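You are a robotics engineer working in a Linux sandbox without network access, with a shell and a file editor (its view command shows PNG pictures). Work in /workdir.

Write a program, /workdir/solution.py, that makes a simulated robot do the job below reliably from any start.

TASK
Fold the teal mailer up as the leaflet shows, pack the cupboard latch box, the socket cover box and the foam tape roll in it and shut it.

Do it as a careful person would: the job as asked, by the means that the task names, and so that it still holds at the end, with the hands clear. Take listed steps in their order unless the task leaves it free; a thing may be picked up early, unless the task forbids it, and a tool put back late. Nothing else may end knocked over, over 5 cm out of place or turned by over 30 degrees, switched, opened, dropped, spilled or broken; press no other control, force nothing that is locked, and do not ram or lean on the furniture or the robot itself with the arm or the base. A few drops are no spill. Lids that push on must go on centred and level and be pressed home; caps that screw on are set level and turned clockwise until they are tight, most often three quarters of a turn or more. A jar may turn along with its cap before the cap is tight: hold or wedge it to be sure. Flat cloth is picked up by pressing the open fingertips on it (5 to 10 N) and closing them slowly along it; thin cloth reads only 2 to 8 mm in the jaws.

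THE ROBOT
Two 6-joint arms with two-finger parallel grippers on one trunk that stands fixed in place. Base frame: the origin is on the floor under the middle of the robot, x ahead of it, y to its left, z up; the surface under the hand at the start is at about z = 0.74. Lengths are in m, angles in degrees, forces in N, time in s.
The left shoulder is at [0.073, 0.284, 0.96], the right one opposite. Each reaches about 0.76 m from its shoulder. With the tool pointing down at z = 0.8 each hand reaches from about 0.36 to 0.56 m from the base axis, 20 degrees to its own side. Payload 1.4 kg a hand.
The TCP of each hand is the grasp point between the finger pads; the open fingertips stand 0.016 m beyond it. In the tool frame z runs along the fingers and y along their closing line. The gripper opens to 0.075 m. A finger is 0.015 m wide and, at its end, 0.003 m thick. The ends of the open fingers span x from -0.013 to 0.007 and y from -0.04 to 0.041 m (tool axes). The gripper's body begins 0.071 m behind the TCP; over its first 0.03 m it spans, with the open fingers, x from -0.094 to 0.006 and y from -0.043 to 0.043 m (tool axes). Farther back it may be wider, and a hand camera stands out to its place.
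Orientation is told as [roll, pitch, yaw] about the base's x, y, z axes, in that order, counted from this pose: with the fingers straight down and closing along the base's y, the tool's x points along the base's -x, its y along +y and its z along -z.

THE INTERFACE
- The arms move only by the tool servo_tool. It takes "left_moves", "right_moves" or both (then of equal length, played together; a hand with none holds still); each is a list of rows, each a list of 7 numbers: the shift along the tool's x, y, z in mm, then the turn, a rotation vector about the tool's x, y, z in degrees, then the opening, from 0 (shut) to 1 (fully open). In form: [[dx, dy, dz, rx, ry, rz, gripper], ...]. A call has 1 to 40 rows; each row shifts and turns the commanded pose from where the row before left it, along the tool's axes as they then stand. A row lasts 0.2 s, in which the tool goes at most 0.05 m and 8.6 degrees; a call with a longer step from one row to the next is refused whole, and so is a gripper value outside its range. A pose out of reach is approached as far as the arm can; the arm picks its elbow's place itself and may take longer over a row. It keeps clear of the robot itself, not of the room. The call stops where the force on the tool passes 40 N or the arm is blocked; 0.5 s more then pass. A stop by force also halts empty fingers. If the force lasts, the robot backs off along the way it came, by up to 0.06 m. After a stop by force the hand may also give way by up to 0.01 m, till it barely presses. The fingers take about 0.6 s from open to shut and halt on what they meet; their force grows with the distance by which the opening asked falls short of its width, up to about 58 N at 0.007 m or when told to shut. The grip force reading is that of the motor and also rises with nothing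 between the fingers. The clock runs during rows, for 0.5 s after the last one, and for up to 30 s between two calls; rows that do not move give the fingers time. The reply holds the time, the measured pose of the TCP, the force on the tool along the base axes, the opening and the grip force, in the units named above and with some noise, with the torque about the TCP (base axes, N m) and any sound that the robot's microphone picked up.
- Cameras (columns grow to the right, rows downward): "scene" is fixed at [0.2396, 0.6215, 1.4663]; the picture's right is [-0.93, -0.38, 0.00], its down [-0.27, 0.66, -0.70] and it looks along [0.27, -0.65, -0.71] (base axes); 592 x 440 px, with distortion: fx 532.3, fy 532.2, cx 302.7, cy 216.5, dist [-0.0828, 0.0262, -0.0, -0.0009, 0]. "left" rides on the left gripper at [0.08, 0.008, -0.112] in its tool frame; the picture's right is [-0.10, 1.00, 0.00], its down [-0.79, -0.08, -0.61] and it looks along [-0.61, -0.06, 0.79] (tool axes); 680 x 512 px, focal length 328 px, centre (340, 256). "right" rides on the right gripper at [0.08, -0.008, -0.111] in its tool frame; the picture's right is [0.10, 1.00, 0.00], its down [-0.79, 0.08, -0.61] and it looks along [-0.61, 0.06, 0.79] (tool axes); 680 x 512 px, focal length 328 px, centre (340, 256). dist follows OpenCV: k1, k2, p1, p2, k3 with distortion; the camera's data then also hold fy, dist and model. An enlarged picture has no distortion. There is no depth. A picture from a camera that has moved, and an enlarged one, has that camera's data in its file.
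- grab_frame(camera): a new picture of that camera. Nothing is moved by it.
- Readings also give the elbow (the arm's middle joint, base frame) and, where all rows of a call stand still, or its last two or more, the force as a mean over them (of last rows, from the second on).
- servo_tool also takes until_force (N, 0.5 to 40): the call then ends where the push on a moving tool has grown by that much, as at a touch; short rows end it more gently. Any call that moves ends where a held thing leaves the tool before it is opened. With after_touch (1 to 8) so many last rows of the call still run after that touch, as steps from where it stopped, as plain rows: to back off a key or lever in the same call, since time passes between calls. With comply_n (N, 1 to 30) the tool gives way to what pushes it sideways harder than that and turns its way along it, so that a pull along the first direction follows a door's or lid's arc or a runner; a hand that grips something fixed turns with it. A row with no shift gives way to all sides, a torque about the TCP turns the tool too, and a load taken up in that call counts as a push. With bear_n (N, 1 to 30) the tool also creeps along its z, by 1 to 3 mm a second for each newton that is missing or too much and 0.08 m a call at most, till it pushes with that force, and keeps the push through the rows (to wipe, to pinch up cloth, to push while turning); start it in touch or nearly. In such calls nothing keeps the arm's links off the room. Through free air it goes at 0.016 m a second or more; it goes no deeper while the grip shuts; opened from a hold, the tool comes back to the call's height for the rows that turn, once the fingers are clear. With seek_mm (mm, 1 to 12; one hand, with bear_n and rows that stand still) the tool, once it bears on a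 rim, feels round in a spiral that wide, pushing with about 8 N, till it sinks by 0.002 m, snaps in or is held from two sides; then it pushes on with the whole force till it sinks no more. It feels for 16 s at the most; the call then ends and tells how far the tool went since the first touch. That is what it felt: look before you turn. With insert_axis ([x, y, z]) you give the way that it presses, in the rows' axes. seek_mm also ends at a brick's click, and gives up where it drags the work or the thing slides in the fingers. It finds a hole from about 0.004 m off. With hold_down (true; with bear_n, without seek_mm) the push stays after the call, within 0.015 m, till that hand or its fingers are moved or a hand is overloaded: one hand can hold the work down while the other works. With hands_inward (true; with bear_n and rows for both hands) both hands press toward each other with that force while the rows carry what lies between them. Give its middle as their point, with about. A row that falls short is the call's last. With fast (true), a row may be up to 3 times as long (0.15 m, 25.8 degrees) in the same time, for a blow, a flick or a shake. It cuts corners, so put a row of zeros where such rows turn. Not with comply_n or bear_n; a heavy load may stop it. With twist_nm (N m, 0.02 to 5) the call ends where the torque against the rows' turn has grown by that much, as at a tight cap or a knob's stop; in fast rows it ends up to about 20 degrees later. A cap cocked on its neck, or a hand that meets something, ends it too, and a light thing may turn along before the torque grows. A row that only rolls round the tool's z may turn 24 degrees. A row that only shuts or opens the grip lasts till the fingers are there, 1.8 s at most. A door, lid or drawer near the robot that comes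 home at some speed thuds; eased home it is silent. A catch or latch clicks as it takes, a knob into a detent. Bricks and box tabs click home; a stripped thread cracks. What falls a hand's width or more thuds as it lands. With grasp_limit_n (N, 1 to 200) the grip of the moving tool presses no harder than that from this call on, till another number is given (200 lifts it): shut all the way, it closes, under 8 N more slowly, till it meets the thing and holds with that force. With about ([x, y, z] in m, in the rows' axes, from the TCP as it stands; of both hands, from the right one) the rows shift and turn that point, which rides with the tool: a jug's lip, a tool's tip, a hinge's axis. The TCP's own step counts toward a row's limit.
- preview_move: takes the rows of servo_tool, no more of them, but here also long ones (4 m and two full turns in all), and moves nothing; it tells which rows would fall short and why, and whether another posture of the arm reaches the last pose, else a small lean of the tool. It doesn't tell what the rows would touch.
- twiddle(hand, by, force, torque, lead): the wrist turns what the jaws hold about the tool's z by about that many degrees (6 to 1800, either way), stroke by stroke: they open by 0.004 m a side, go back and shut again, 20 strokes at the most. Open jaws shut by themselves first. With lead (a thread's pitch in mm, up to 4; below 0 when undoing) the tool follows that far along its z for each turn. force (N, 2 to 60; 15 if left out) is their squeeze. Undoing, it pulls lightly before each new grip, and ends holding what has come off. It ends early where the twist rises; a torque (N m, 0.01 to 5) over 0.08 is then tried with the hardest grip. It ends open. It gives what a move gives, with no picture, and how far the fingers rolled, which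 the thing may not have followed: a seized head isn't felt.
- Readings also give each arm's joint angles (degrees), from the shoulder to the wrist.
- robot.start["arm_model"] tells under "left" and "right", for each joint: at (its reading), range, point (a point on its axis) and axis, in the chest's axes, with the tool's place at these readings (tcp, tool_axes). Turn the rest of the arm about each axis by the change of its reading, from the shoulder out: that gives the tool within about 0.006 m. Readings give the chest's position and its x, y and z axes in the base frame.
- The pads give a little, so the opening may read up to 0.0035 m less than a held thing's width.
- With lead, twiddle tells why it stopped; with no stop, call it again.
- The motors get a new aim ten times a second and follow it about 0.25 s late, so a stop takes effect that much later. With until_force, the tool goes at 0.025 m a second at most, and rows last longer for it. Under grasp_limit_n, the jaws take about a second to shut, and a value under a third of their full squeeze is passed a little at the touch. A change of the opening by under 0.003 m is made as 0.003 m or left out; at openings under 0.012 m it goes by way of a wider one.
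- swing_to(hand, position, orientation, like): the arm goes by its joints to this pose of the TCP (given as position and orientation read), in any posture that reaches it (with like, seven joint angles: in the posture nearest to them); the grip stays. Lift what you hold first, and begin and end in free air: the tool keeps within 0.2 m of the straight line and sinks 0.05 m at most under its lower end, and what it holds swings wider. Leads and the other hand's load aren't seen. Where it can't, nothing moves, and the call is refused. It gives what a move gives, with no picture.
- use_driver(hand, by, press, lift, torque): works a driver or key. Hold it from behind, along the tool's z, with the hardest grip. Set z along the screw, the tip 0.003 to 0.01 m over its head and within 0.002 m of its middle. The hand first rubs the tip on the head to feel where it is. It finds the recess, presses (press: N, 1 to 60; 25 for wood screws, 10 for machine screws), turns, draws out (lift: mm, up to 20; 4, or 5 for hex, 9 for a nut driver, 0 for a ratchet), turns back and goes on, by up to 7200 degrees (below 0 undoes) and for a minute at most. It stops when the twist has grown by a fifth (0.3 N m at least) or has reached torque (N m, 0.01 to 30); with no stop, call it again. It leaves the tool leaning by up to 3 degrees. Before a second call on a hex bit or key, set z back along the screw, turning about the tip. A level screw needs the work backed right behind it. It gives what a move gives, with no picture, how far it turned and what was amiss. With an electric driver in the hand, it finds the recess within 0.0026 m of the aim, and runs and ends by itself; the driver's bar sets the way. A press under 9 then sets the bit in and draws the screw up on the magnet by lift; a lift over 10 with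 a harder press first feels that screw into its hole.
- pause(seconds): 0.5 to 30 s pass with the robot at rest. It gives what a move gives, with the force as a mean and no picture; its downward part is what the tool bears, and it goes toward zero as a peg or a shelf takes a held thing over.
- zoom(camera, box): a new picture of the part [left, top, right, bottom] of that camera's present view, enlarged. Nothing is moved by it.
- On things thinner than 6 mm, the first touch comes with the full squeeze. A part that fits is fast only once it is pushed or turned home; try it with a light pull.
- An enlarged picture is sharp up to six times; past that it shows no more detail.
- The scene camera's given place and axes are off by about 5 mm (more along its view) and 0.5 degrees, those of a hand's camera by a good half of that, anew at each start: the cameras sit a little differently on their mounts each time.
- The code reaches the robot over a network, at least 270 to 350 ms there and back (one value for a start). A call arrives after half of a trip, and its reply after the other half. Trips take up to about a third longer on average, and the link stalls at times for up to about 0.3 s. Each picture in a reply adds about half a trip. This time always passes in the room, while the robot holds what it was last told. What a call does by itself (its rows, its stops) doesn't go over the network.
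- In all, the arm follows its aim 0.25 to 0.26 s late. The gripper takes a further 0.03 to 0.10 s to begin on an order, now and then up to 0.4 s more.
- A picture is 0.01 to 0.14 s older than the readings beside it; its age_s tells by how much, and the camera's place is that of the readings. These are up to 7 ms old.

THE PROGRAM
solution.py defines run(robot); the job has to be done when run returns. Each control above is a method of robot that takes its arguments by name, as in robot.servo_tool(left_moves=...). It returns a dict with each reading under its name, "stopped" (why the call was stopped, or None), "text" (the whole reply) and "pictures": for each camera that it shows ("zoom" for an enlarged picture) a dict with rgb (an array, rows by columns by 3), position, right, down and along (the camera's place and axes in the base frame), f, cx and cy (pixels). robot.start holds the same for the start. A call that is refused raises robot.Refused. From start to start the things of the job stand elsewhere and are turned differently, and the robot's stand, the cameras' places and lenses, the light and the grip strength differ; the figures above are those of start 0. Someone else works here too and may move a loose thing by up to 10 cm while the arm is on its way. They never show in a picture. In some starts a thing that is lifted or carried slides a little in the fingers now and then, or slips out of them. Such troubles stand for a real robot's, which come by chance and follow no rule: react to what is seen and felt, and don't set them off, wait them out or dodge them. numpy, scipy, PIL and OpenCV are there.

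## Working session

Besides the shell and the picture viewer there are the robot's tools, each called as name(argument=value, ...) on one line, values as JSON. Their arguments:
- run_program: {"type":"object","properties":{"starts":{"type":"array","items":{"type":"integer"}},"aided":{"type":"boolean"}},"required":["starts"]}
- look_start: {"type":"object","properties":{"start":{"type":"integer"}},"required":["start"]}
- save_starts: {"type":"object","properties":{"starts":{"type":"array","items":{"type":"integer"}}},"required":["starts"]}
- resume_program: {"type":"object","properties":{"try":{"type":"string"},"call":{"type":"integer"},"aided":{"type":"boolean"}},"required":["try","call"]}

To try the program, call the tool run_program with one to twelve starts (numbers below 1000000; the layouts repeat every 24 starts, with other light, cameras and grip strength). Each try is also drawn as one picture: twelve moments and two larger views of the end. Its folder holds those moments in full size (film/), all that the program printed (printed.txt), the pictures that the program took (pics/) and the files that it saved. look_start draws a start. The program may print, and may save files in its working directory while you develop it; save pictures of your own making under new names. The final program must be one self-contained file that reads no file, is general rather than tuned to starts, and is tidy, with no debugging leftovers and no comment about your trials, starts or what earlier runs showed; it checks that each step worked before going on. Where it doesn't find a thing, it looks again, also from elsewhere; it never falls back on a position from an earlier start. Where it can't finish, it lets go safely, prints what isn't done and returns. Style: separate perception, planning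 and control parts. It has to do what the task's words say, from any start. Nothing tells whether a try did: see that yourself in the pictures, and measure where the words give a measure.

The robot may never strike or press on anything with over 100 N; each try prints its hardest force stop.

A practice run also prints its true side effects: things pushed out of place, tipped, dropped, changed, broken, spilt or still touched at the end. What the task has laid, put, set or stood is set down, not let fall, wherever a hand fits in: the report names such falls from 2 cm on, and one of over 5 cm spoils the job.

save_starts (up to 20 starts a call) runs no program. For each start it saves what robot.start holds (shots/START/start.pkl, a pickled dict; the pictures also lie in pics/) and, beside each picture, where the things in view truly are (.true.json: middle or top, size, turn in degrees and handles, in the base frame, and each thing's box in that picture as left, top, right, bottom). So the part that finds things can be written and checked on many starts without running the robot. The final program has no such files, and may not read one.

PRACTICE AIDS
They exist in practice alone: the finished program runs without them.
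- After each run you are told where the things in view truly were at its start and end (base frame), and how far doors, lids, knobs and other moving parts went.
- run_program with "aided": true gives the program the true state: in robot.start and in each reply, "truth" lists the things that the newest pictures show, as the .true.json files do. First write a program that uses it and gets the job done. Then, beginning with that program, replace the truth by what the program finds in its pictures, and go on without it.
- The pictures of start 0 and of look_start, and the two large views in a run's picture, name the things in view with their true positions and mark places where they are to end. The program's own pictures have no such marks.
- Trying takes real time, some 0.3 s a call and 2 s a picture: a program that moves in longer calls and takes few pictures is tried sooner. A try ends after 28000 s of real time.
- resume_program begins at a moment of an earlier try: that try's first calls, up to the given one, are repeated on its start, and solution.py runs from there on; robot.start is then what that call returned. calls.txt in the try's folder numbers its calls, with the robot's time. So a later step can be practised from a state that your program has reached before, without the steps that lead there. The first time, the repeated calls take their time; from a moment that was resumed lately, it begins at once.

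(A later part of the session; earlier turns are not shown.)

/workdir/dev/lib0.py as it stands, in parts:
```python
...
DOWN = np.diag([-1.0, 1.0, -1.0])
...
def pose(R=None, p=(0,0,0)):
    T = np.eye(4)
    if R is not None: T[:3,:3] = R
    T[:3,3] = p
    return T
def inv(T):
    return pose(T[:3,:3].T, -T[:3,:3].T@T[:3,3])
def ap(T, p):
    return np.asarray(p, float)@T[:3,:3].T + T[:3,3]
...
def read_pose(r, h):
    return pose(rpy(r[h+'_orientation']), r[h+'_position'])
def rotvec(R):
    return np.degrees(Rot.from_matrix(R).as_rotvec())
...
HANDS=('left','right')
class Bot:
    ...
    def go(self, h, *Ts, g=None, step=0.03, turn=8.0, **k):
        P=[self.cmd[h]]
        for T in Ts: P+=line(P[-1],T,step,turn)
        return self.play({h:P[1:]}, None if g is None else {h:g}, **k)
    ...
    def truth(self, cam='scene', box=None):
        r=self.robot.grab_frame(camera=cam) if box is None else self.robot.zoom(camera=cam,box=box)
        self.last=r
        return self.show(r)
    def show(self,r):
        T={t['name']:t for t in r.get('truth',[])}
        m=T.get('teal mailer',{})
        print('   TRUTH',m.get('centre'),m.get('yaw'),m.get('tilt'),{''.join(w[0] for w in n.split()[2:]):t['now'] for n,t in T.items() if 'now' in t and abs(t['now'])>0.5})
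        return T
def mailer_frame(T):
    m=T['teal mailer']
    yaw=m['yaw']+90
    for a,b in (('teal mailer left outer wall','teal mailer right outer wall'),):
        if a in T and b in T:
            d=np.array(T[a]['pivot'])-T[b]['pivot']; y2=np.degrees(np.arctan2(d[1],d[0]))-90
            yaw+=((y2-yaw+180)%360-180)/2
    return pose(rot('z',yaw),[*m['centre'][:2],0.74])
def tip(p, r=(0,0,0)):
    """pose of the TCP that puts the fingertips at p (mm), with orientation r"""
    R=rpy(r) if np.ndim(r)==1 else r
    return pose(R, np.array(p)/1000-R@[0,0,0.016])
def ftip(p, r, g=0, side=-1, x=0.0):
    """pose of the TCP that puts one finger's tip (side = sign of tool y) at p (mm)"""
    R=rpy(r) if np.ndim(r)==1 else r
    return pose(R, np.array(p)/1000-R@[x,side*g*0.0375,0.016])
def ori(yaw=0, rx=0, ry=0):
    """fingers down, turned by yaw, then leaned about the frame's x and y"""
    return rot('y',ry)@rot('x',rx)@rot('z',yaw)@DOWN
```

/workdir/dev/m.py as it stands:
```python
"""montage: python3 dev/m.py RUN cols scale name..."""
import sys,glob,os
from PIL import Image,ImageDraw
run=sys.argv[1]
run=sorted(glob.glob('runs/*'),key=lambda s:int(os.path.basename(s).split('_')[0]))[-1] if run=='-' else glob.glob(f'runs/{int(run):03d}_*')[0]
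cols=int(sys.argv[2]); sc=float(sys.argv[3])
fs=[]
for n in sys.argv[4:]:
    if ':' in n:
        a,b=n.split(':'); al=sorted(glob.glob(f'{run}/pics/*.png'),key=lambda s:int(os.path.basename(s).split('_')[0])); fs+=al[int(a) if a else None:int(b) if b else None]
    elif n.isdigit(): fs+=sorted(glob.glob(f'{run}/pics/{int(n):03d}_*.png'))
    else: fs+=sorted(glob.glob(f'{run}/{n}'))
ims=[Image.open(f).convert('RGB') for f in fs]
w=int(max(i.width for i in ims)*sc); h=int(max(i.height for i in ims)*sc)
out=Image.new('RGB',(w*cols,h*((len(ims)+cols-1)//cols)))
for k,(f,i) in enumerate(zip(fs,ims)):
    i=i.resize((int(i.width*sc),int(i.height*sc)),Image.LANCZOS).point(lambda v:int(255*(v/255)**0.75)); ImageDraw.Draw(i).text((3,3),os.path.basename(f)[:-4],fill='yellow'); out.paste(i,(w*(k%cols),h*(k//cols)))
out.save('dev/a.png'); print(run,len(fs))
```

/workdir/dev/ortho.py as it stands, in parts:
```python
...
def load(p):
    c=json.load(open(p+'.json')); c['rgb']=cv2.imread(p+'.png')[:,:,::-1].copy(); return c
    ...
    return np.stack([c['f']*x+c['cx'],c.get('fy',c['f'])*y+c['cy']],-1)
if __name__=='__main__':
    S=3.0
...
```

```bash
cd /workdir; cat > dev/exp3.py <<'E'
def run(robot):
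    b=Bot(robot)
    T=b.show(robot.start)
    M=mailer_frame(T)
    if abs(M[1,3]+0.05)<0.003:
        L=(-20,-10,-20)
        b.go('left',M@tip([0,70,150],L),g=0,quiet=True)
        b.go('left',M@tip([0,70,20],L),M@tip([0,70,-20],L),step=0.01,quiet=True)
        r,g=(20,0,0),0.3
        F=lambda y,z: M@ftip([0,y,z],r,g)
        b.go('right',F(-262,40),g=g,quiet=True)
        b.go('right',F(-258,-2),F(-224,-1),F(-224,25),F(-212,55),step=0.006)
        b.truth('right')
        for p in ([(-180,55)],[(-140,55)],[(-200,55)],[(-100,55)],[(-200,55)],[(-100,55),(-55,50)],[(-100,55),(-200,55)]):
            b.go('right',*[F(*q) for q in p],step=0.015,quiet=True)
            b.truth('right')
        robot.pause(seconds=10)
        b.truth('right')
    else:
        L=ori(-90,-10,-35)
        L=ori(-90,-30,0)
        b.go('left',M@tip([40,20,150],L),g=0,quiet=True)
        b.go('left',M@tip([40,20,20],L),M@tip([40,20,-30],L),step=0.01)
        r=ori(90,20,-15); g=0.2
        F=lambda x,z: M@ftip([x,-15,z],r,g,side=1)
        A=lambda a,R: F(-54-R*np.cos(np.radians(a)),R*np.sin(np.radians(a)))
        b.go('right',F(-145,150),F(-145,40),g=g,quiet=True)
        b.go('right',F(-142,-1),F(-108,0),A(15,55),A(30,55),step=0.006)
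        b.truth('right')
        for p in ([A(50,55),A(70,50)],[A(20,70)],[A(50,55),A(80,55)],[A(50,55),A(30,70)],[A(50,55),A(90,55),A(110,55)],[A(90,55),A(50,55),A(30,70)],[A(50,55),A(90,55),A(120,55),A(135,55)],[A(120,55),A(90,55),A(50,55),A(30,70)]):
            b.go('right',*p,step=0.015,quiet=True)
            b.truth('right')
        robot.pause(seconds=10)
        b.truth('right')
E
cat dev/lib0.py dev/exp3.py > solution.py
```

```text
(no output)
```

run_program(starts=[10,23], aided=true)

```text
start 10: the program ran to its end; ended at 45 s after 21 calls; force stops 0; side effects: kit mailer is still touched; picture: runs/010_start10/film.png
truly, at the start (base frame, m): teal mailer middle [0.379, -0.05, 0.741], turned -86.0 degrees; cupboard latch box middle [0.507, 0.376, 0.749], turned -176.0 degrees; teal mailer inside top [0.382, -0.049, 0.743], turned -86.0 degrees; socket cover box middle [0.301, -0.363, 0.748], turned 26.0 degrees; foam tape roll middle [0.462, -0.394, 0.748], turned 134.0 degrees; teal mailer left front ear middle [0.281, 0.057, 0.741], turned to -0.0 degrees (shut 90.0, open 0.0); teal mailer right inner wall middle [0.394, -0.258, 0.741], turned to 0.0 degrees (shut 90.0, open 0.0); teal mailer right wall top middle [0.391, -0.219, 0.741], turned to 0.0 degrees (shut 90.0, open 0.0); teal mailer front wall middle [0.289, -0.056, 0.741], turned to -0.0 degrees (shut 90.0, open 0.0); teal mailer right outer wall middle [0.388, -0.179, 0.741], turned to -0.0 degrees (shut 90.0, open 0.0); teal mailer left outer wall middle [0.369, 0.08, 0.741], turned to -0.0 degrees (shut 90.0, open 0.0); teal mailer right front ear middle [0.298, -0.17, 0.741], turned to -0.0 degrees (shut 90.0, open 0.0); teal mailer left wall top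 middle [0.366, 0.12, 0.741], turned to 0.0 degrees (shut 90.0, open 0.0); teal mailer left inner wall middle [0.363, 0.159, 0.741], turned to 0.0 degrees (shut 90.0, open 0.0); teal mailer right back ear middle [0.476, -0.157, 0.741], turned to 0.0 degrees (shut 90.0, open 0.0); teal mailer left back ear middle [0.459, 0.071, 0.741], turned to 0.0 degrees (shut 90.0, open 0.0)
truly, at the end (base frame, m): teal mailer middle [0.379, -0.05, 0.741], turned -86.0 degrees; cupboard latch box middle [0.507, 0.376, 0.749], turned -176.0 degrees; teal mailer inside top [0.383, -0.05, 0.743], turned -86.0 degrees; socket cover box middle [0.301, -0.363, 0.748], turned 26.0 degrees; foam tape roll middle [0.462, -0.394, 0.748], turned 134.0 degrees; teal mailer left outer wall middle [0.369, 0.079, 0.741], turned to 0.0 degrees (shut 90.0, open 0.0); teal mailer right inner wall middle [0.394, -0.259, 0.742], turned to -0.4 degrees (shut 90.0, open 0.0); teal mailer right wall top middle [0.391, -0.22, 0.742], turned to -0.4 degrees (shut 90.0, open 0.0); teal mailer left wall top middle [0.366, 0.119, 0.742], turned to -0.0 degrees (shut 90.0, open 0.0); teal mailer right outer wall middle [0.388, -0.18, 0.742], turned to 0.4 degrees (shut 90.0, open 0.0); teal mailer left back ear middle [0.459, 0.07, 0.742], turned to 0.0 degrees (shut 90.0, open 0.0); teal mailer left front ear middle [0.282, 0.057, 0.742], turned to 0.0 degrees (shut 90.0, open 0.0); teal mailer back wall middle [0.469, -0.044, 0.741], turned to 0.0 degrees (shut 90.0, open 0.0); teal mailer front wall middle [0.289, -0.057, 0.741], turned to 0.0 degrees (shut 90.0, open 0.0); teal mailer left inner wall middle [0.364, 0.158, 0.742], turned to -0.0 degrees (shut 90.0, open 0.0); teal mailer right back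 ear middle [0.476, -0.158, 0.742], turned to -0.0 degrees (shut 90.0, open 0.0)
truly, parts that move: teal mailer left front ear turns from 90 (shut) to 0 (open) degrees: -0 at the start, -0 to -0 on the way, 0 at the end; teal mailer right inner wall turns from 90 (shut) to 0 (open) degrees: 0 at the start, -0.5 to 0 on the way, -0.4 at the end; teal mailer right wall top turns from 90 (shut) to 0 (open) degrees: 0 at the start, -0.4 to 0 on the way, -0.4 at the end; teal mailer front wall turns from 90 (shut) to 0 (open) degrees: -0 at the start, -0 to -0 on the way, 0 at the end; teal mailer right outer wall turns from 90 (shut) to 0 (open) degrees: -0 at the start, -0 to 0.5 on the way, 0.4 at the end; teal mailer left outer wall turns from 90 (shut) to 0 (open) degrees: -0 at the start, -0 to -0 on the way, 0 at the end; teal mailer right front ear turns from 90 (shut) to 0 (open) degrees: -0 at the start, -0 to -0 on the way, -0 at the end; teal mailer left wall top turns from 90 (shut) to 0 (open) degrees: 0 at the start, 0 to 0 on the way, -0 at the end
   TRUTH [0.379, -0.05, 0.741] -86.0 0 {}
t=14.2 r cmd [ 393.4 -256.4  813.9] [20.  0.  4.] d [-1.5 -1.9 -4.4] F [0.9, 0.8, -4.7] w 0.0222 []
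   TRUTH [0.379, -0.05, 0.741] -86.0 0 {}
   TRUTH [0.379, -0.05, 0.741] -86.0 0 {}
   TRUTH [0.379, -0.05, 0.741] -86.0 0 {}
   TRUTH [0.379, -0.05, 0.741] -86.0 0 {}
   TRUTH [0.379, -0.05, 0.741] -86.0 0 {}
   TRUTH [0.379, -0.05, 0.741] -86.0 0 {}
   TRUTH [0.379, -0.05, 0.741] -86.0 0 {}
   TRUTH [0.379, -0.05, 0.741] -86.0 0 {}
   TRUTH [0.379, -0.05, 0.741] -86.0 0 {}

start 23: the program ran to its end; ended at 48 s after 23 calls; force stops 0; side effects: kit mailer is still touched; picture: runs/010_start23/film.png
truly, at the start (base frame, m): teal mailer middle [0.397, -0.02, 0.741], turned -88.0 degrees; cupboard latch box middle [0.389, 0.371, 0.749], turned -125.0 degrees; teal mailer inside top [0.401, -0.02, 0.743], turned -88.0 degrees; socket cover box middle [0.255, -0.246, 0.748], turned 110.0 degrees; foam tape roll middle [0.523, -0.362, 0.748], turned 160.0 degrees; teal mailer right inner wall middle [0.404, -0.229, 0.741], turned to 0.0 degrees (shut 90.0, open 0.0); teal mailer right wall top middle [0.403, -0.19, 0.741], turned to 0.0 degrees (shut 90.0, open 0.0); teal mailer right front ear middle [0.312, -0.137, 0.741], turned to -0.0 degrees (shut 90.0, open 0.0); teal mailer right outer wall middle [0.402, -0.15, 0.741], turned to -0.0 degrees (shut 90.0, open 0.0); teal mailer left front ear middle [0.305, 0.091, 0.741], turned to -0.0 degrees (shut 90.0, open 0.0); teal mailer right back ear middle [0.49, -0.132, 0.741], turned to 0.0 degrees (shut 90.0, open 0.0); teal mailer front wall middle [0.307, -0.023, 0.741], turned to 0.0 degrees (shut 90.0, open 0.0); teal mailer left outer wall middle [0.393, 0.109, 0.741], turned to -0.0 degrees (shut 90.0, open 0.0); teal mailer left wall top middle [0.392, 0.149, 0.741], turned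 to 0.0 degrees (shut 90.0, open 0.0); teal mailer left inner wall middle [0.391, 0.188, 0.741], turned to 0.0 degrees (shut 90.0, open 0.0); teal mailer back wall middle [0.488, -0.018, 0.741], turned to -0.0 degrees (shut 90.0, open 0.0)
truly, at the end (base frame, m): teal mailer middle [0.403, -0.025, 0.741], turned -88.0 degrees; cupboard latch box middle [0.389, 0.371, 0.749], turned -125.0 degrees; teal mailer inside top [0.407, -0.025, 0.743], turned -88.0 degrees; socket cover box middle [0.255, -0.246, 0.748], turned 110.0 degrees; foam tape roll middle [0.523, -0.362, 0.748], turned 160.0 degrees; teal mailer front wall middle [0.313, -0.029, 0.742], turned to 0.1 degrees (shut 90.0, open 0.0); teal mailer back wall middle [0.494, -0.022, 0.741], turned to 0.0 degrees (shut 90.0, open 0.0); teal mailer left back ear middle [0.488, 0.092, 0.742], turned to 0.0 degrees (shut 90.0, open 0.0); teal mailer left outer wall middle [0.398, 0.105, 0.741], turned to 0.0 degrees (shut 90.0, open 0.0); teal mailer right front ear middle [0.319, -0.143, 0.742], turned to 0.0 degrees (shut 90.0, open 0.0); teal mailer left front ear middle [0.31, 0.085, 0.742], turned to 0.0 degrees (shut 90.0, open 0.0); teal mailer lid middle [0.582, -0.018, 0.742], turned to -0.0 degrees (shut 90.0, open 0.0); teal mailer left wall top middle [0.396, 0.144, 0.742], turned to -0.0 degrees (shut 90.0, open 0.0); teal mailer right back ear middle [0.497, -0.136, 0.742], turned to 0.0 degrees (shut 90.0, open 0.0); teal mailer left lid wing middle [0.577, 0.091, 0.741], turned to 0.0 degrees (shut 90.0, open 0.0); teal mailer right outer wall middle [0.408, -0.155, 0.742], turned to 0.0 degrees (shut 90.0, open 0.0)
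truly, parts that move: teal mailer right inner wall turns from 90 (shut) to 0 (open) degrees: 0 at the start, 0 to 0 on the way, 0 at the end; teal mailer right wall top turns from 90 (shut) to 0 (open) degrees: 0 at the start, 0 to 0 on the way, 0 at the end; teal mailer right front ear turns from 90 (shut) to 0 (open) degrees: -0 at the start, -0 to -0 on the way, 0 at the end; teal mailer right outer wall turns from 90 (shut) to 0 (open) degrees: -0 at the start, -0 to -0 on the way, 0 at the end; teal mailer left front ear turns from 90 (shut) to 0 (open) degrees: -0 at the start, -0 to -0 on the way, 0 at the end; teal mailer right back ear turns from 90 (shut) to 0 (open) degrees: 0 at the start, 0 to 0 on the way, 0 at the end; teal mailer front wall turns from 90 (shut) to 0 (open) degrees: 0 at the start, 0 to 0.1 on the way, 0.1 at the end; teal mailer left outer wall turns from 90 (shut) to 0 (open) degrees: -0 at the start, -0 to 0.1 on the way, 0 at the end
   TRUTH [0.397, -0.02, 0.741] -88.0 0 {}
t=7.6 l cmd [436.    9.3 723.9] [ -0.  -30.  -88.1] d [ 1.4 -3.8 33.8] F [-7.1, 7.1, 15.0] w 0.0 []
t=16.5 r cmd [299.5 -43.8 784. ] [-15.9 -19.3  97.3] d [-3.1  1.  -2.2] F [0.2, 0.1, -0.5] w 0.0149 []
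   TRUTH [0.402, -0.024, 0.741] -88.0 0 {}
   TRUTH [0.402, -0.025, 0.741] -88.0 0 {}
   TRUTH [0.402, -0.025, 0.741] -88.0 0 {}
   TRUTH [0.403, -0.025, 0.741] -88.0 0 {}
   TRUTH [0.403, -0.025, 0.741] -88.0 0 {}
   TRUTH [0.403, -0.025, 0.741] -88.0 0 {}
   TRUTH [0.403, -0.025, 0.741] -88.0 0 {}
   TRUTH [0.403, -0.025, 0.741] -88.0 0 {}
   TRUTH [0.403, -0.025, 0.741] -88.0 0 {}
   TRUTH [0.403, -0.025, 0.741] -88.0 0 {}
```

```bash
cd /workdir; cat > dev/exp4.py <<'E'
def run(robot):
    b=Bot(robot)
    T=b.show(robot.start)
    M=mailer_frame(T)
    log=[]
    rng=np.random.default_rng(1)
    for h,s in (('right',-1),('left',1)):
        o='left' if h=='right' else 'right'
        b.go(o,pose(DOWN,[0.33,-s*0.33,0.95]),g=0,quiet=True)
        for p,(yaw,rx,ry) in [((0,80,120),(0,0,0)),((0,80,40),(0,0,0)),((40,120,60),(0,0,-25)),((0,120,60),(0,35,0)),((0,120,60),(45,35,0)),((0,120,60),(90,35,0)),((0,120,60),(90,60,0)),((0,100,60),(90,0,0)),((0,100,60),(90,-20,0)),((0,60,60),(90,0,-30)),((-50,40,60),(90,0,15)),((0,20,70),(135,0,0)),((0,0,70),(45,0,0)),((0,-30,70),(45,20,-20)),((0,0,70),(-45,0,0)),((100,50,70),(0,10,-40)),((-60,50,90),(0,0,15)),((0,80,120),(0,0,0))]:
            b.go(h,M@tip([p[0],s*p[1],p[2]],ori(-s*yaw,-s*rx,ry)),g=0,quiet=True,step=0.045,turn=8.5)
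            r=robot.grab_frame(camera=h)
            log.append((h,{k:v for k,v in b.r.items() if k!='pictures'},r['pictures'][h],b.cmd[h]))
    pickle.dump((robot.start,M,log),open('calib.pkl','wb'))
E
cat dev/lib0.py dev/exp4.py > solution.py
```

```text
(no output)
```

run_program(starts=[10,21,23], aided=true)

```text
start 10: the program ran to its end; ended at 99 s after 74 calls; force stops 0; side effects: none; picture: runs/011_start10/film.png
truly, at the start (base frame, m): teal mailer middle [0.379, -0.05, 0.741], turned -86.0 degrees; cupboard latch box middle [0.507, 0.376, 0.749], turned -176.0 degrees; teal mailer inside top [0.382, -0.049, 0.743], turned -86.0 degrees; socket cover box middle [0.301, -0.363, 0.748], turned 26.0 degrees; foam tape roll middle [0.462, -0.394, 0.748], turned 134.0 degrees; teal mailer left front ear middle [0.281, 0.057, 0.741], turned to -0.0 degrees (shut 90.0, open 0.0); teal mailer right inner wall middle [0.394, -0.258, 0.741], turned to 0.0 degrees (shut 90.0, open 0.0); teal mailer right wall top middle [0.391, -0.219, 0.741], turned to 0.0 degrees (shut 90.0, open 0.0); teal mailer front wall middle [0.289, -0.056, 0.741], turned to -0.0 degrees (shut 90.0, open 0.0); teal mailer right outer wall middle [0.388, -0.179, 0.741], turned to -0.0 degrees (shut 90.0, open 0.0); teal mailer left outer wall middle [0.369, 0.08, 0.741], turned to -0.0 degrees (shut 90.0, open 0.0); teal mailer right front ear middle [0.298, -0.17, 0.741], turned to -0.0 degrees (shut 90.0, open 0.0); teal mailer left wall top middle [0.366, 0.12, 0.741], turned to 0.0 degrees (shut 90.0, open 0.0); teal mailer left inner wall middle [0.363, 0.159, 0.741], turned to 0.0 degrees (shut 90.0, open 0.0); teal mailer right back ear middle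 [0.476, -0.157, 0.741], turned to 0.0 degrees (shut 90.0, open 0.0); teal mailer left back ear middle [0.459, 0.071, 0.741], turned to 0.0 degrees (shut 90.0, open 0.0)
truly, at the end (base frame, m): teal mailer middle [0.379, -0.05, 0.741], turned -86.0 degrees; cupboard latch box middle [0.507, 0.376, 0.749], turned -176.0 degrees; teal mailer inside top [0.382, -0.049, 0.743], turned -86.0 degrees; socket cover box middle [0.301, -0.363, 0.748], turned 26.0 degrees; foam tape roll middle [0.462, -0.394, 0.748], turned 134.0 degrees; teal mailer left outer wall middle [0.369, 0.08, 0.741], turned to -0.0 degrees (shut 90.0, open 0.0); teal mailer left wall top middle [0.366, 0.12, 0.741], turned to 0.0 degrees (shut 90.0, open 0.0); teal mailer left front ear middle [0.281, 0.057, 0.741], turned to -0.0 degrees (shut 90.0, open 0.0); teal mailer left back ear middle [0.459, 0.071, 0.741], turned to 0.0 degrees (shut 90.0, open 0.0); teal mailer front wall middle [0.289, -0.056, 0.741], turned to -0.0 degrees (shut 90.0, open 0.0); teal mailer back wall middle [0.469, -0.043, 0.741], turned to -0.0 degrees (shut 90.0, open 0.0); teal mailer left inner wall middle [0.363, 0.159, 0.741], turned to 0.0 degrees (shut 90.0, open 0.0); teal mailer left lid wing middle [0.549, 0.072, 0.741], turned to 0.0 degrees (shut 90.0, open 0.0); teal mailer right inner wall middle [0.394, -0.258, 0.741], turned to 0.0 degrees (shut 90.0, open 0.0); teal mailer lid middle [0.557, -0.037, 0.741], turned to -0.0 degrees (shut 90.0, open 0.0); teal mailer right wall top middle [0.391, -0.219, 0.741], turned to 0.0 degrees (shut 90.0, open 0.0)
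truly, parts that move: teal mailer left front ear turns from 90 (shut) to 0 (open) degrees: -0 at the start, -0 to -0 on the way, -0 at the end; teal mailer right inner wall turns from 90 (shut) to 0 (open) degrees: 0 at the start, 0 to 0 on the way, 0 at the end; teal mailer right wall top turns from 90 (shut) to 0 (open) degrees: 0 at the start, 0 to 0 on the way, 0 at the end; teal mailer front wall turns from 90 (shut) to 0 (open) degrees: -0 at the start, -0 to -0 on the way, -0 at the end; teal mailer right outer wall turns from 90 (shut) to 0 (open) degrees: -0 at the start, -0 to -0 on the way, -0 at the end; teal mailer left outer wall turns from 90 (shut) to 0 (open) degrees: -0 at the start, -0 to -0 on the way, -0 at the end; teal mailer right front ear turns from 90 (shut) to 0 (open) degrees: -0 at the start, -0 to -0 on the way, -0 at the end; teal mailer left wall top turns from 90 (shut) to 0 (open) degrees: 0 at the start, 0 to 0 on the way, 0 at the end
   TRUTH [0.379, -0.05, 0.741] -86.0 0 {}

start 21: the program ran to its end; ended at 100 s after 74 calls; force stops 0; side effects: none; picture: runs/011_start21/film.png
truly, at the start (base frame, m): teal mailer middle [0.361, -0.027, 0.741], turned -92.0 degrees; cupboard latch box middle [0.329, 0.377, 0.749], turned -160.0 degrees; teal mailer inside top [0.365, -0.027, 0.743], turned -92.0 degrees; socket cover box middle [0.497, -0.34, 0.748], turned -46.0 degrees; foam tape roll middle [0.24, -0.242, 0.748], turned -127.0 degrees; teal mailer left outer wall middle [0.366, 0.103, 0.741], turned to -0.0 degrees (shut 90.0, open 0.0); teal mailer left front ear middle [0.276, 0.09, 0.741], turned to -0.0 degrees (shut 90.0, open 0.0); teal mailer left wall top middle [0.367, 0.143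, 0.741], turned to 0.0 degrees (shut 90.0, open 0.0); teal mailer left inner wall middle [0.368, 0.182, 0.741], turned to 0.0 degrees (shut 90.0, open 0.0); teal mailer left back ear middle [0.454, 0.084, 0.741], turned to 0.0 degrees (shut 90.0, open 0.0); teal mailer front wall middle [0.271, -0.024, 0.741], turned to -0.0 degrees (shut 90.0, open 0.0); teal mailer right front ear middle [0.268, -0.138, 0.741], turned to -0.0 degrees (shut 90.0, open 0.0); teal mailer right outer wall middle [0.356, -0.157, 0.741], turned to -0.0 degrees (shut 90.0, open 0.0); teal mailer right wall top middle [0.355, -0.197, 0.741], turned to 0.0 degrees (shut 90.0, open 0.0); teal mailer right inner wall middle [0.354, -0.236, 0.741], turned to 0.0 degrees (shut 90.0, open 0.0); teal mailer back wall middle [0.452, -0.03, 0.741], turned to -0.0 degrees (shut 90.0, open 0.0)
truly, at the end (base frame, m): teal mailer middle [0.361, -0.027, 0.741], turned -92.0 degrees; cupboard latch box middle [0.329, 0.377, 0.749], turned -160.0 degrees; teal mailer inside top [0.365, -0.027, 0.743], turned -92.0 degrees; socket cover box middle [0.497, -0.34, 0.748], turned -46.0 degrees; foam tape roll middle [0.24, -0.242, 0.748], turned -127.0 degrees; teal mailer left outer wall middle [0.366, 0.103, 0.741], turned to -0.0 degrees (shut 90.0, open 0.0); teal mailer left wall top middle [0.367, 0.143, 0.741], turned to 0.0 degrees (shut 90.0, open 0.0); teal mailer left back ear middle [0.454, 0.084, 0.741], turned to 0.0 degrees (shut 90.0, open 0.0); teal mailer left front ear middle [0.276, 0.09, 0.741], turned to -0.0 degrees (shut 90.0, open 0.0); teal mailer back wall middle [0.452, -0.03, 0.741], turned to -0.0 degrees (shut 90.0, open 0.0); teal mailer left inner wall middle [0.368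, 0.182, 0.741], turned to 0.0 degrees (shut 90.0, open 0.0); teal mailer front wall middle [0.271, -0.024, 0.741], turned to -0.0 degrees (shut 90.0, open 0.0); teal mailer left lid wing middle [0.544, 0.076, 0.741], turned to 0.0 degrees (shut 90.0, open 0.0); teal mailer right inner wall middle [0.354, -0.236, 0.741], turned to 0.0 degrees (shut 90.0, open 0.0); teal mailer lid middle [0.54, -0.033, 0.741], turned to -0.0 degrees (shut 90.0, open 0.0); teal mailer right wall top middle [0.355, -0.197, 0.741], turned to 0.0 degrees (shut 90.0, open 0.0)
truly, parts that move: teal mailer left outer wall turns from 90 (shut) to 0 (open) degrees: -0 at the start, -0 to -0 on the way, -0 at the end; teal mailer left front ear turns from 90 (shut) to 0 (open) degrees: -0 at the start, -0 to -0 on the way, -0 at the end; teal mailer left wall top turns from 90 (shut) to 0 (open) degrees: 0 at the start, 0 to 0 on the way, 0 at the end; teal mailer left inner wall turns from 90 (shut) to 0 (open) degrees: 0 at the start, 0 to 0 on the way, 0 at the end; teal mailer left back ear turns from 90 (shut) to 0 (open) degrees: 0 at the start, 0 to 0 on the way, 0 at the end; teal mailer front wall turns from 90 (shut) to 0 (open) degrees: -0 at the start, -0 to -0 on the way, -0 at the end; teal mailer right front ear turns from 90 (shut) to 0 (open) degrees: -0 at the start, -0 to -0 on the way, -0 at the end; teal mailer right outer wall turns from 90 (shut) to 0 (open) degrees: -0 at the start, -0 to -0 on the way, -0 at the end
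   TRUTH [0.361, -0.027, 0.741] -92.0 0 {}

start 23: the program ran to its end; ended at 95 s after 74 calls; force stops 0; side effects: none; picture: runs/011_start23/film.png
truly, at the start (base frame, m): teal mailer middle [0.397, -0.02, 0.741], turned -88.0 degrees; cupboard latch box middle [0.389, 0.371, 0.749], turned -125.0 degrees; teal mailer inside top [0.401, -0.02, 0.743], turned -88.0 degrees; socket cover box middle [0.255, -0.246, 0.748], turned 110.0 degrees; foam tape roll middle [0.523, -0.362, 0.748], turned 160.0 degrees; teal mailer right inner wall middle [0.404, -0.229, 0.741], turned to 0.0 degrees (shut 90.0, open 0.0); teal mailer right wall top middle [0.403, -0.19, 0.741], turned to 0.0 degrees (shut 90.0, open 0.0); teal mailer right front ear middle [0.312, -0.137, 0.741], turned to -0.0 degrees (shut 90.0, open 0.0); teal mailer right outer wall middle [0.402, -0.15, 0.741], turned to -0.0 degrees (shut 90.0, open 0.0); teal mailer left front ear middle [0.305, 0.091, 0.741], turned to -0.0 degrees (shut 90.0, open 0.0); teal mailer right back ear middle [0.49, -0.132, 0.741], turned to 0.0 degrees (shut 90.0, open 0.0); teal mailer front wall middle [0.307, -0.023, 0.741], turned to 0.0 degrees (shut 90.0, open 0.0); teal mailer left outer wall middle [0.393, 0.109, 0.741], turned to -0.0 degrees (shut 90.0, open 0.0); teal mailer left wall top middle [0.392, 0.149, 0.741], turned to 0.0 degrees (shut 90.0, open 0.0); teal mailer left inner wall middle [0.391, 0.188, 0.741], turned to 0.0 degrees (shut 90.0, open 0.0); teal mailer back wall middle [0.488, -0.018, 0.741], turned to -0.0 degrees (shut 90.0, open 0.0)
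truly, at the end (base frame, m): teal mailer middle [0.397, -0.02, 0.741], turned -88.0 degrees; cupboard latch box middle [0.389, 0.371, 0.749], turned -125.0 degrees; teal mailer inside top [0.401, -0.02, 0.743], turned -88.0 degrees; socket cover box middle [0.255, -0.246, 0.748], turned 110.0 degrees; foam tape roll middle [0.523, -0.362, 0.748], turned 160.0 degrees; teal mailer left outer wall middle [0.393, 0.109, 0.741], turned to -0.0 degrees (shut 90.0, open 0.0); teal mailer left wall top middle [0.392, 0.149, 0.741], turned to 0.0 degrees (shut 90.0, open 0.0); teal mailer left front ear middle [0.305, 0.091, 0.741], turned to -0.0 degrees (shut 90.0, open 0.0); teal mailer left back ear middle [0.483, 0.096, 0.741], turned to 0.0 degrees (shut 90.0, open 0.0); teal mailer front wall middle [0.307, -0.023, 0.741], turned to 0.0 degrees (shut 90.0, open 0.0); teal mailer back wall middle [0.488, -0.018, 0.741], turned to -0.0 degrees (shut 90.0, open 0.0); teal mailer left inner wall middle [0.391, 0.188, 0.741], turned to 0.0 degrees (shut 90.0, open 0.0); teal mailer left lid wing middle [0.573, 0.094, 0.741], turned to 0.0 degrees (shut 90.0, open 0.0); teal mailer lid middle [0.577, -0.015, 0.741], turned to -0.0 degrees (shut 90.0, open 0.0); teal mailer right inner wall middle [0.404, -0.229, 0.741], turned to 0.0 degrees (shut 90.0, open 0.0); teal mailer right outer wall middle [0.402, -0.15, 0.741], turned to -0.0 degrees (shut 90.0, open 0.0)
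truly, parts that move: teal mailer right inner wall turns from 90 (shut) to 0 (open) degrees: 0 at the start, 0 to 0 on the way, 0 at the end; teal mailer right wall top turns from 90 (shut) to 0 (open) degrees: 0 at the start, 0 to 0 on the way, 0 at the end; teal mailer right front ear turns from 90 (shut) to 0 (open) degrees: -0 at the start, -0 to -0 on the way, -0 at the end; teal mailer right outer wall turns from 90 (shut) to 0 (open) degrees: -0 at the start, -0 to -0 on the way, -0 at the end; teal mailer left front ear turns from 90 (shut) to 0 (open) degrees: -0 at the start, -0 to -0 on the way, -0 at the end; teal mailer right back ear turns from 90 (shut) to 0 (open) degrees: 0 at the start, 0 to 0 on the way, 0 at the end; teal mailer front wall turns from 90 (shut) to 0 (open) degrees: 0 at the start, 0 to 0 on the way, 0 at the end; teal mailer left outer wall turns from 90 (shut) to 0 (open) degrees: -0 at the start, -0 to -0 on the way, -0 at the end
   TRUTH [0.397, -0.02, 0.741] -88.0 0 {}
```

```bash
cd /workdir; ls runs/011*; python3 - <<'E'
import sys; sys.argv=['m','011','6','0.42','3:']
exec(open('dev/m.py').read())
E
```

```text
runs/011_start10:
calib.pkl
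calls.txt
film
film.png
pics
printed.txt
solution.py

runs/011_start21:
calib.pkl
calls.txt
film
film.png
pics
printed.txt
solution.py

runs/011_start23:
calib.pkl
calls.txt
film
film.png
pics
printed.txt
solution.py
runs/011_start21 36
```

View /workdir/dev/a.png

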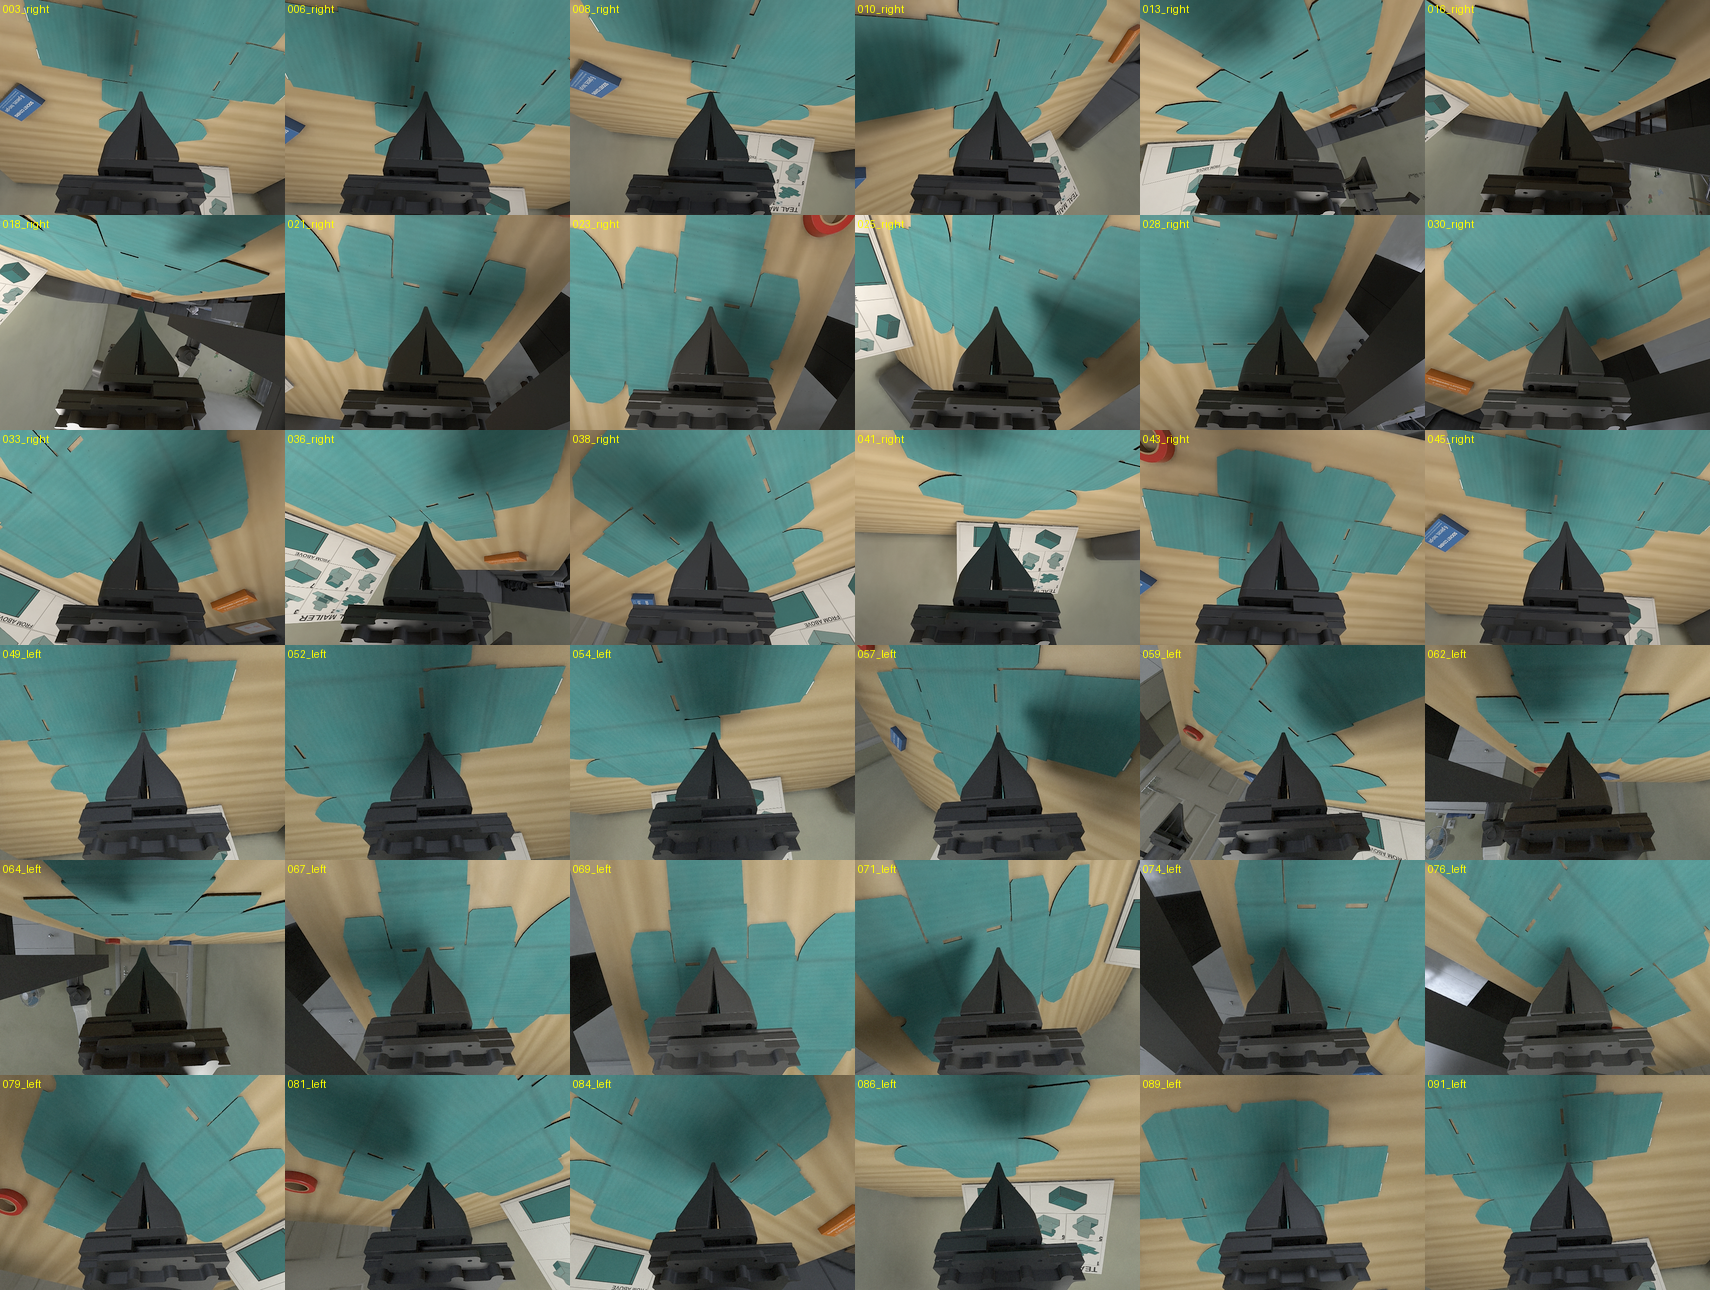

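```bash
cd /workdir; cat > dev/model0.py <<'E'
THICK = 0.003
def _mirror(half):
    return half + [(x, -y) for x, y in half[::-1]]
def _panels():
    """name: (parent, hinge point, outward direction, outline) in mm on the flat blank"""
    notch = [(-126.5+11*np.sin(a), 11*np.cos(a)) for a in np.radians([0, 30, 60])][::-1]
    P = {
        'base': (None, (0,0), (1,0), _mirror([(-54,90.3),(-53,93.3),(53,93.3),(54,90.3)])),
        'front': ('base', (-54,0), (-1,0), [(-115.5,0)]+_mirror(notch+[(-126.5,90.3),(-54,90.3)])),
        'back': ('base', (54,0), (1,0), _mirror([(54,90.3),(127,90.3)])),
        'lid': ('back', (127,0), (1,0), _mirror([(127,82.2),(231.6,82.2)])),
        'flap': ('lid', (231.6,0), (1,0), _mirror([(231.6,77.5),(276,77.5),(284.4,75.8),(291.5,71),(296.3,64),(298,55.5)])),
    }
    ear = [(57.3,90),(57.3,136.8),(61.3,140.8),(109.3,140.8),(123.3,116.5),(124.7,90)]
    for s, k in ((1,'L'),(-1,'R')):
        f = lambda pts: [(x, s*y) for x, y in pts]
        P['ear_f'+k] = ('front', (0,s*90), (0,s), f([(-x,y) for x,y in ear]))
        P['ear_b'+k] = ('back', (0,s*90), (0,s), f(ear))
        P['outer'+k] = ('base', (0,s*93.3), (0,s), f([(-54,93.3),(-55.5,97),(-55.5,166.5),(55.5,166.5),(55.5,97),(54,93.3)]))
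        P['top'+k] = ('outer'+k, (0,s*166.3), (0,s), f([(-51.3,166.3),(-51.3,173.2),(51.3,173.2),(51.3,166.3)]))
        P['inner'+k] = ('top'+k, (0,s*173.2), (0,s), f([(-51.3,173.2),(-48.3,243.8),(48.3,243.8),(51.3,173.2)]))
        P['wing'+k] = ('lid', (0,s*82.2), (0,s), f([(129.3,82.2),(132.7,97),(140.7,113.8),(155,129.5),(174,145.8),(202.7,145.8),(224.7,82.2)]))
    return P
PANELS=_panels()
def inside(poly, p):
    a=np.asarray(poly); b=np.roll(a,-1,0); x,y=p[...,0,None],p[...,1,None]
    with np.errstate(all='ignore'):
        c=((a[:,1]>y)!=(b[:,1]>y))&(x<a[:,0]+(y-a[:,1])*(b[:,0]-a[:,0])/(b[:,1]-a[:,1]))
    return c.sum(-1)%2==1
def edge_samples(step=3.0):
    out=[]
    for n,(par,hp,hd,poly) in PANELS.items():
        poly=np.array(poly,float)
        for a,b in zip(poly,np.roll(poly,-1,0)):
            L=np.linalg.norm(b-a)
            if L<3.5: continue
            t=(b-a)/L; nn=np.array([t[1],-t[0]])
            if inside(poly,(a+b)/2+nn*0.2): nn=-nn
            k=max(1,int(L/step))
            for u in (np.arange(k)+.5)/k:
                p=a+(b-a)*u
                if any(inside(np.array(v[3],float),p+nn*0.9) for m,v in PANELS.items()): continue
                if n.startswith('inner') and abs(p[1])>243 and 15<abs(p[0])<41: continue
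                out.append((n,p,nn))
    for sx in(1,-1):
        for sy in(1,-1):
            for x in np.arange(20,38,3.):
                out.append(('base',np.array([sx*x,sy*85.5]),np.array([0,sy])))
                out.append(('base',np.array([sx*x,sy*89.5]),np.array([0,-sy])))
            out.append(('base',np.array([sx*17,sy*87.5]),np.array([sx,0])))
            out.append(('base',np.array([sx*39.6,sy*87.5]),np.array([-sx,0])))
    return out
E
cat > dev/pnp.py <<'E'
exec(open('dev/lib0.py').read()); exec(open('dev/model0.py').read())
from scipy.ndimage import map_coordinates
ES=edge_samples()
EP=np.array([[*p,3.0] for n,p,d in ES])/1000; EN=np.array([[*d,0] for n,p,d in ES],float)
def campose(c):
    U,_,V=np.linalg.svd(np.array([c['right'],c['down'],c['along']]).T); return pose(U@V,c['position'])
def project(c,C,P):
    Q=ap(inv(C),P); z=np.maximum(Q[:,2],1e-3)
    return np.stack([c['f']*Q[:,0]/z+c['cx'],c['f']*Q[:,1]/z+c['cy']],-1),Q[:,2]
def teal(rgb):
    f=cv2.GaussianBlur(rgb.astype(np.float32),(0,0),0.7)
    return ((f[...,1]+f[...,2])/2-f[...,0])/(f[...,1]*.5+f[...,2]*.5+f[...,0]+25)
def delta(x): return pose(cv2.Rodrigues(np.array(x[3:6]))[0],x[:3])
def fit(c,C,mask):
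    rgb=c['rgb']; t=teal(rgb); f=cv2.GaussianBlur(rgb.astype(np.float32),(0,0),0.7); D=np.clip((f[...,1]+f[...,2])/2-f[...,0],0,None)
    H,W=t.shape
    # coarse
    Q=4; lab=np.where(t>0.15,1.,np.where(t<-0.08,-1.,-0.3))*(~mask); lab=cv2.resize(lab,None,fx=1/Q,fy=1/Q,interpolation=cv2.INTER_AREA)
    u,v=np.meshgrid((np.arange(W//Q)+.5)*Q,(np.arange(H//Q)+.5)*Q); rays=np.stack([(u-c['cx'])/c['f'],(v-c['cy'])/c['f'],1+0*u],-1)
    best=[]
    for rx in range(-8,9,2):
      for ry in range(-8,9,2):
        C2=C@pose(p=[0,0,.1])@delta([0,0,0,np.radians(rx),np.radians(ry),0])@pose(p=[0,0,-.1]) if 0 else C@delta([0,0,0,np.radians(rx),np.radians(ry),0])
        d=rays@C2[:3,:3].T; s=np.where(d[...,2]<-1e-3,(0.003-C2[2,3])/np.minimum(d[...,2],-1e-3),10)
        X=(C2[:2,3]+d[...,:2]*s[...,None])*1000
        m=cv2.remap(FLAT,(X[...,0]+300).astype(np.float32),(X[...,1]+300).astype(np.float32),cv2.INTER_LINEAR)
        best.append(((m*lab).sum(),C2))
    C=max(best,key=lambda b:b[0])[1]
    for R in (24,24,16,16,10,10,6,6,4,3,3,3):
        uv,z=project(c,C,EP); uv2,_=project(c,C,EP+np.cross(EN,[0,0,1])*1e-3); uv3,_=project(c,C,EP+EN*1e-3)
        tt=uv2-uv; n=np.stack([tt[:,1],-tt[:,0]],-1); n/=np.linalg.norm(n,axis=1)[:,None]+1e-9; n*=np.sign(((uv3-uv)*n).sum(1))[:,None]
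        ok=(z>0.03)&(uv[:,0]>3)&(uv[:,0]<W-4)&(uv[:,1]>3)&(uv[:,1]<H-4)
        idx=np.where(ok)[0]; s=np.arange(-R-2,R+2.1,0.5)
        S=uv[idx,None]+n[idx,None]*s[None,:,None]-0.5
        g=lambda im: cv2.remap(im.astype(np.float32),S[...,0].astype(np.float32),S[...,1].astype(np.float32),cv2.INTER_LINEAR,borderMode=cv2.BORDER_REPLICATE)
        d=g(D); tl=g(t); mk=g(mask)
        sl=(d[:,2:-4]-d[:,4:-2]); ins=d[:,:-6]
        sc=sl/(ins+8)*(tl[:,:-6]>0.15)*(mk[:,3:-3]<.1); ss=s[3:-3]
        sc=sc*(sl>=np.roll(sl,1,1))*(sl>=np.roll(sl,-1,1))*(sc>0.12)*(1-0.6*np.abs(ss)/(R+1))
        sc[:,0]=0; sc[:,-1]=0
        k=sc.argmax(1); good=sc.max(1)>0; i=np.arange(len(k))[good]; k=k[good]
        a,b_,c_=sl[i,k-1],sl[i,k],sl[i,k+1]; off=ss[k]+0.5*0.5*(a-c_)/np.minimum(a-2*b_+c_,-1e-6)
        idx=idx[good]; tgt=uv[idx]+n[idx]*off[:,None]
        for it in range(4):
            res=lambda C:((project(c,C,EP[idx])[0]-tgt)*n[idx]).sum(1)
            r=res(C); J=np.stack([(res(C@delta(np.eye(6)[j]*1e-5))-r)/1e-5 for j in range(6)],1)
            w=1/(1+(r/(R/4))**2)
            Hs=J.T@(J*w[:,None]); C=C@delta(np.linalg.solve(Hs+np.diag([1e4]*3+[1e2]*3),-J.T@(w*r)))
    return C,r,idx,n[idx],Hs
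FLAT=np.zeros((600,620),np.float32)
for n,v in PANELS.items(): cv2.fillPoly(FLAT,[np.int32(np.array(v[3])+300)],1)
if __name__=='__main__':
    out={}; RES={}
    for st in (10,21,23):
        start,M,log=pickle.load(open(f'runs/011_start{st}/calib.pkl','rb')); out[st]=(start,M,[])
        for h in HANDS:
            L=[l for l in log if l[0]==h]
            tt=np.array([np.abs(teal(l[2]['rgb'])) for l in L]); mask=cv2.dilate(cv2.morphologyEx((np.median(tt,0)<0.06).astype(np.uint8),cv2.MORPH_OPEN,np.ones((3,3))),np.ones((9,9)))>0
            mask[:200]=False
            for _,r,c,cmd in L:
                C0=inv(M)@campose(c); C,res,idx,n,Hs=fit(c,C0,mask)
                T0=inv(M)@read_pose(r,h); T=C@inv(C0)@T0
                out[st][2].append((h,r,C0,C,Hs,cmd,(np.abs(res)<1).sum()))
                if st==10: print(st,h,len(res),round(np.median(np.abs(res)),2),'dtip',np.round((ap(T,[0,0,.016])-ap(T0,[0,0,.016]))*1000,1),'rot',np.round(rotvec(T[:3,:3]@T0[:3,:3].T),1))
                uv,_=project(c,C,EP[idx]); uv3,_=project(c,C,EP[idx]+EN[idx]*1e-3); k=((uv3-uv)*n).sum(1)
                for i,e,kk in zip(idx,res,k):
                    if kk>0.8 and abs(e)<2.5: RES.setdefault(i,[]).append(-e/kk)
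    pickle.dump((out,RES),open('dev/calib_fit.pkl','wb'))
E
time python3 dev/pnp.py
```

```text
10 left 449 0.36 dtip [0.8 1.9 1.1] rot [ 1.9 -1.   1. ]
10 left 301 0.34 dtip [-0.3  1.6  0.9] rot [ 1.9 -0.9  0.7]
10 left 256 0.26 dtip [-0.9  2.  -0.8] rot [ 1.2 -0.9  0.9]
10 left 405 0.29 dtip [-1.4  2.7 -0.6] rot [1.9 0.4 0.9]
10 left 484 0.34 dtip [-0.5  6.4 -2.3] rot [1.9 0.3 1.2]
10 left 495 0.34 dtip [ 0.4  9.5 -2.7] rot [2.  0.2 1.4]
10 left 484 0.22 dtip [-0.4  6.3 -5.5] rot [1.7 1.  1. ]
10 left 377 0.33 dtip [1.6 7.2 1.9] rot [ 2.  -1.3  0.9]
10 left 349 0.35 dtip [2.9 4.  3.3] rot [ 1.9 -2.2  0.4]
10 left 404 0.37 dtip [0.7 8.  0.6] rot [ 1.1 -1.5  1.1]
10 left 264 0.3 dtip [ 2.6  5.1 -0.1] rot [ 2.  -1.7  0.5]
10 left 353 0.41 dtip [4.1 7.5 1.9] rot [ 2.2 -1.5  0.9]
10 left 406 0.53 dtip [-1.   3.2 -0.4] rot [ 1.9 -1.3  0.7]
10 left 369 0.24 dtip [-0.8  5.9 -3.3] rot [ 1.5 -0.7  1.6]
10 left 420 0.39 dtip [ 1.6  0.2 -1.1] rot [ 2.2 -1.2  0.7]
10 left 299 0.26 dtip [-3.6  1.6 -1.5] rot [ 1.  -0.3  1.2]
10 left 475 0.47 dtip [ 3.2  2.1 -0.6] rot [ 2.1 -1.4  0.6]
10 left 420 0.38 dtip [-0.7  0.8  0.9] rot [ 1.9 -1.   0.7]
10 right 458 0.36 dtip [ 3.4 -4.5  3.6] rot [-1.4 -1.   3.1]
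10 right 353 0.42 dtip [ 3.4 -4.8  2.9] rot [-1.4 -1.1  3.2]
10 right 265 0.31 dtip [ 0.1 -4.2  4.9] rot [-2.5 -0.8  2.5]
10 right 436 0.33 dtip [ 1.5 -4.5 -2.7] rot [-1.7 -2.4  2.9]
10 right 519 0.37 dtip [ 5.7 -4.7 -1.4] rot [-1.5 -2.6  2.5]
10 right 477 0.33 dtip [ 6.6 -1.9  2.2] rot [-1.3 -2.7  2.2]
10 right 518 0.23 dtip [ 4.9 -0.7 -0. ] rot [-1.5 -3.4  1.8]
10 right 395 0.36 dtip [7.8 1.4 4.9] rot [-1.2 -1.6  3.2]
10 right 347 0.38 dtip [9.4 3.8 4.4] rot [-1.  -1.1  3.4]
10 right 372 0.29 dtip [5.5 1.8 7.7] rot [-2.2 -1.5  2.1]
10 right 243 0.3 dtip [9.8 4.  0.8] rot [-0.  -1.9  3.6]
10 right 378 0.48 dtip [6.5 6.5 5. ] rot [-1.  -1.6  3.3]
10 right 381 0.5 dtip [ 7.4 -0.2  3.3] rot [-1.1 -1.5  3.3]
10 right 360 0.26 dtip [ 6.7 -3.   3.8] rot [-2.1 -2.4  1.9]
10 right 432 0.46 dtip [-0.9 -2.9  2.4] rot [-1.5 -1.   3.3]
10 right 259 0.24 dtip [ 0.5 -5.2  3.7] rot [-2.9 -1.2  1.6]
10 right 481 0.47 dtip [ 5.6 -5.1  0.9] rot [-0.4 -1.7  3.4]
10 right 457 0.38 dtip [ 2.8 -3.9  3.5] rot [-1.4 -1.   3.3]
real	0m17.887s
user	0m17.665s
sys	0m0.348s
```

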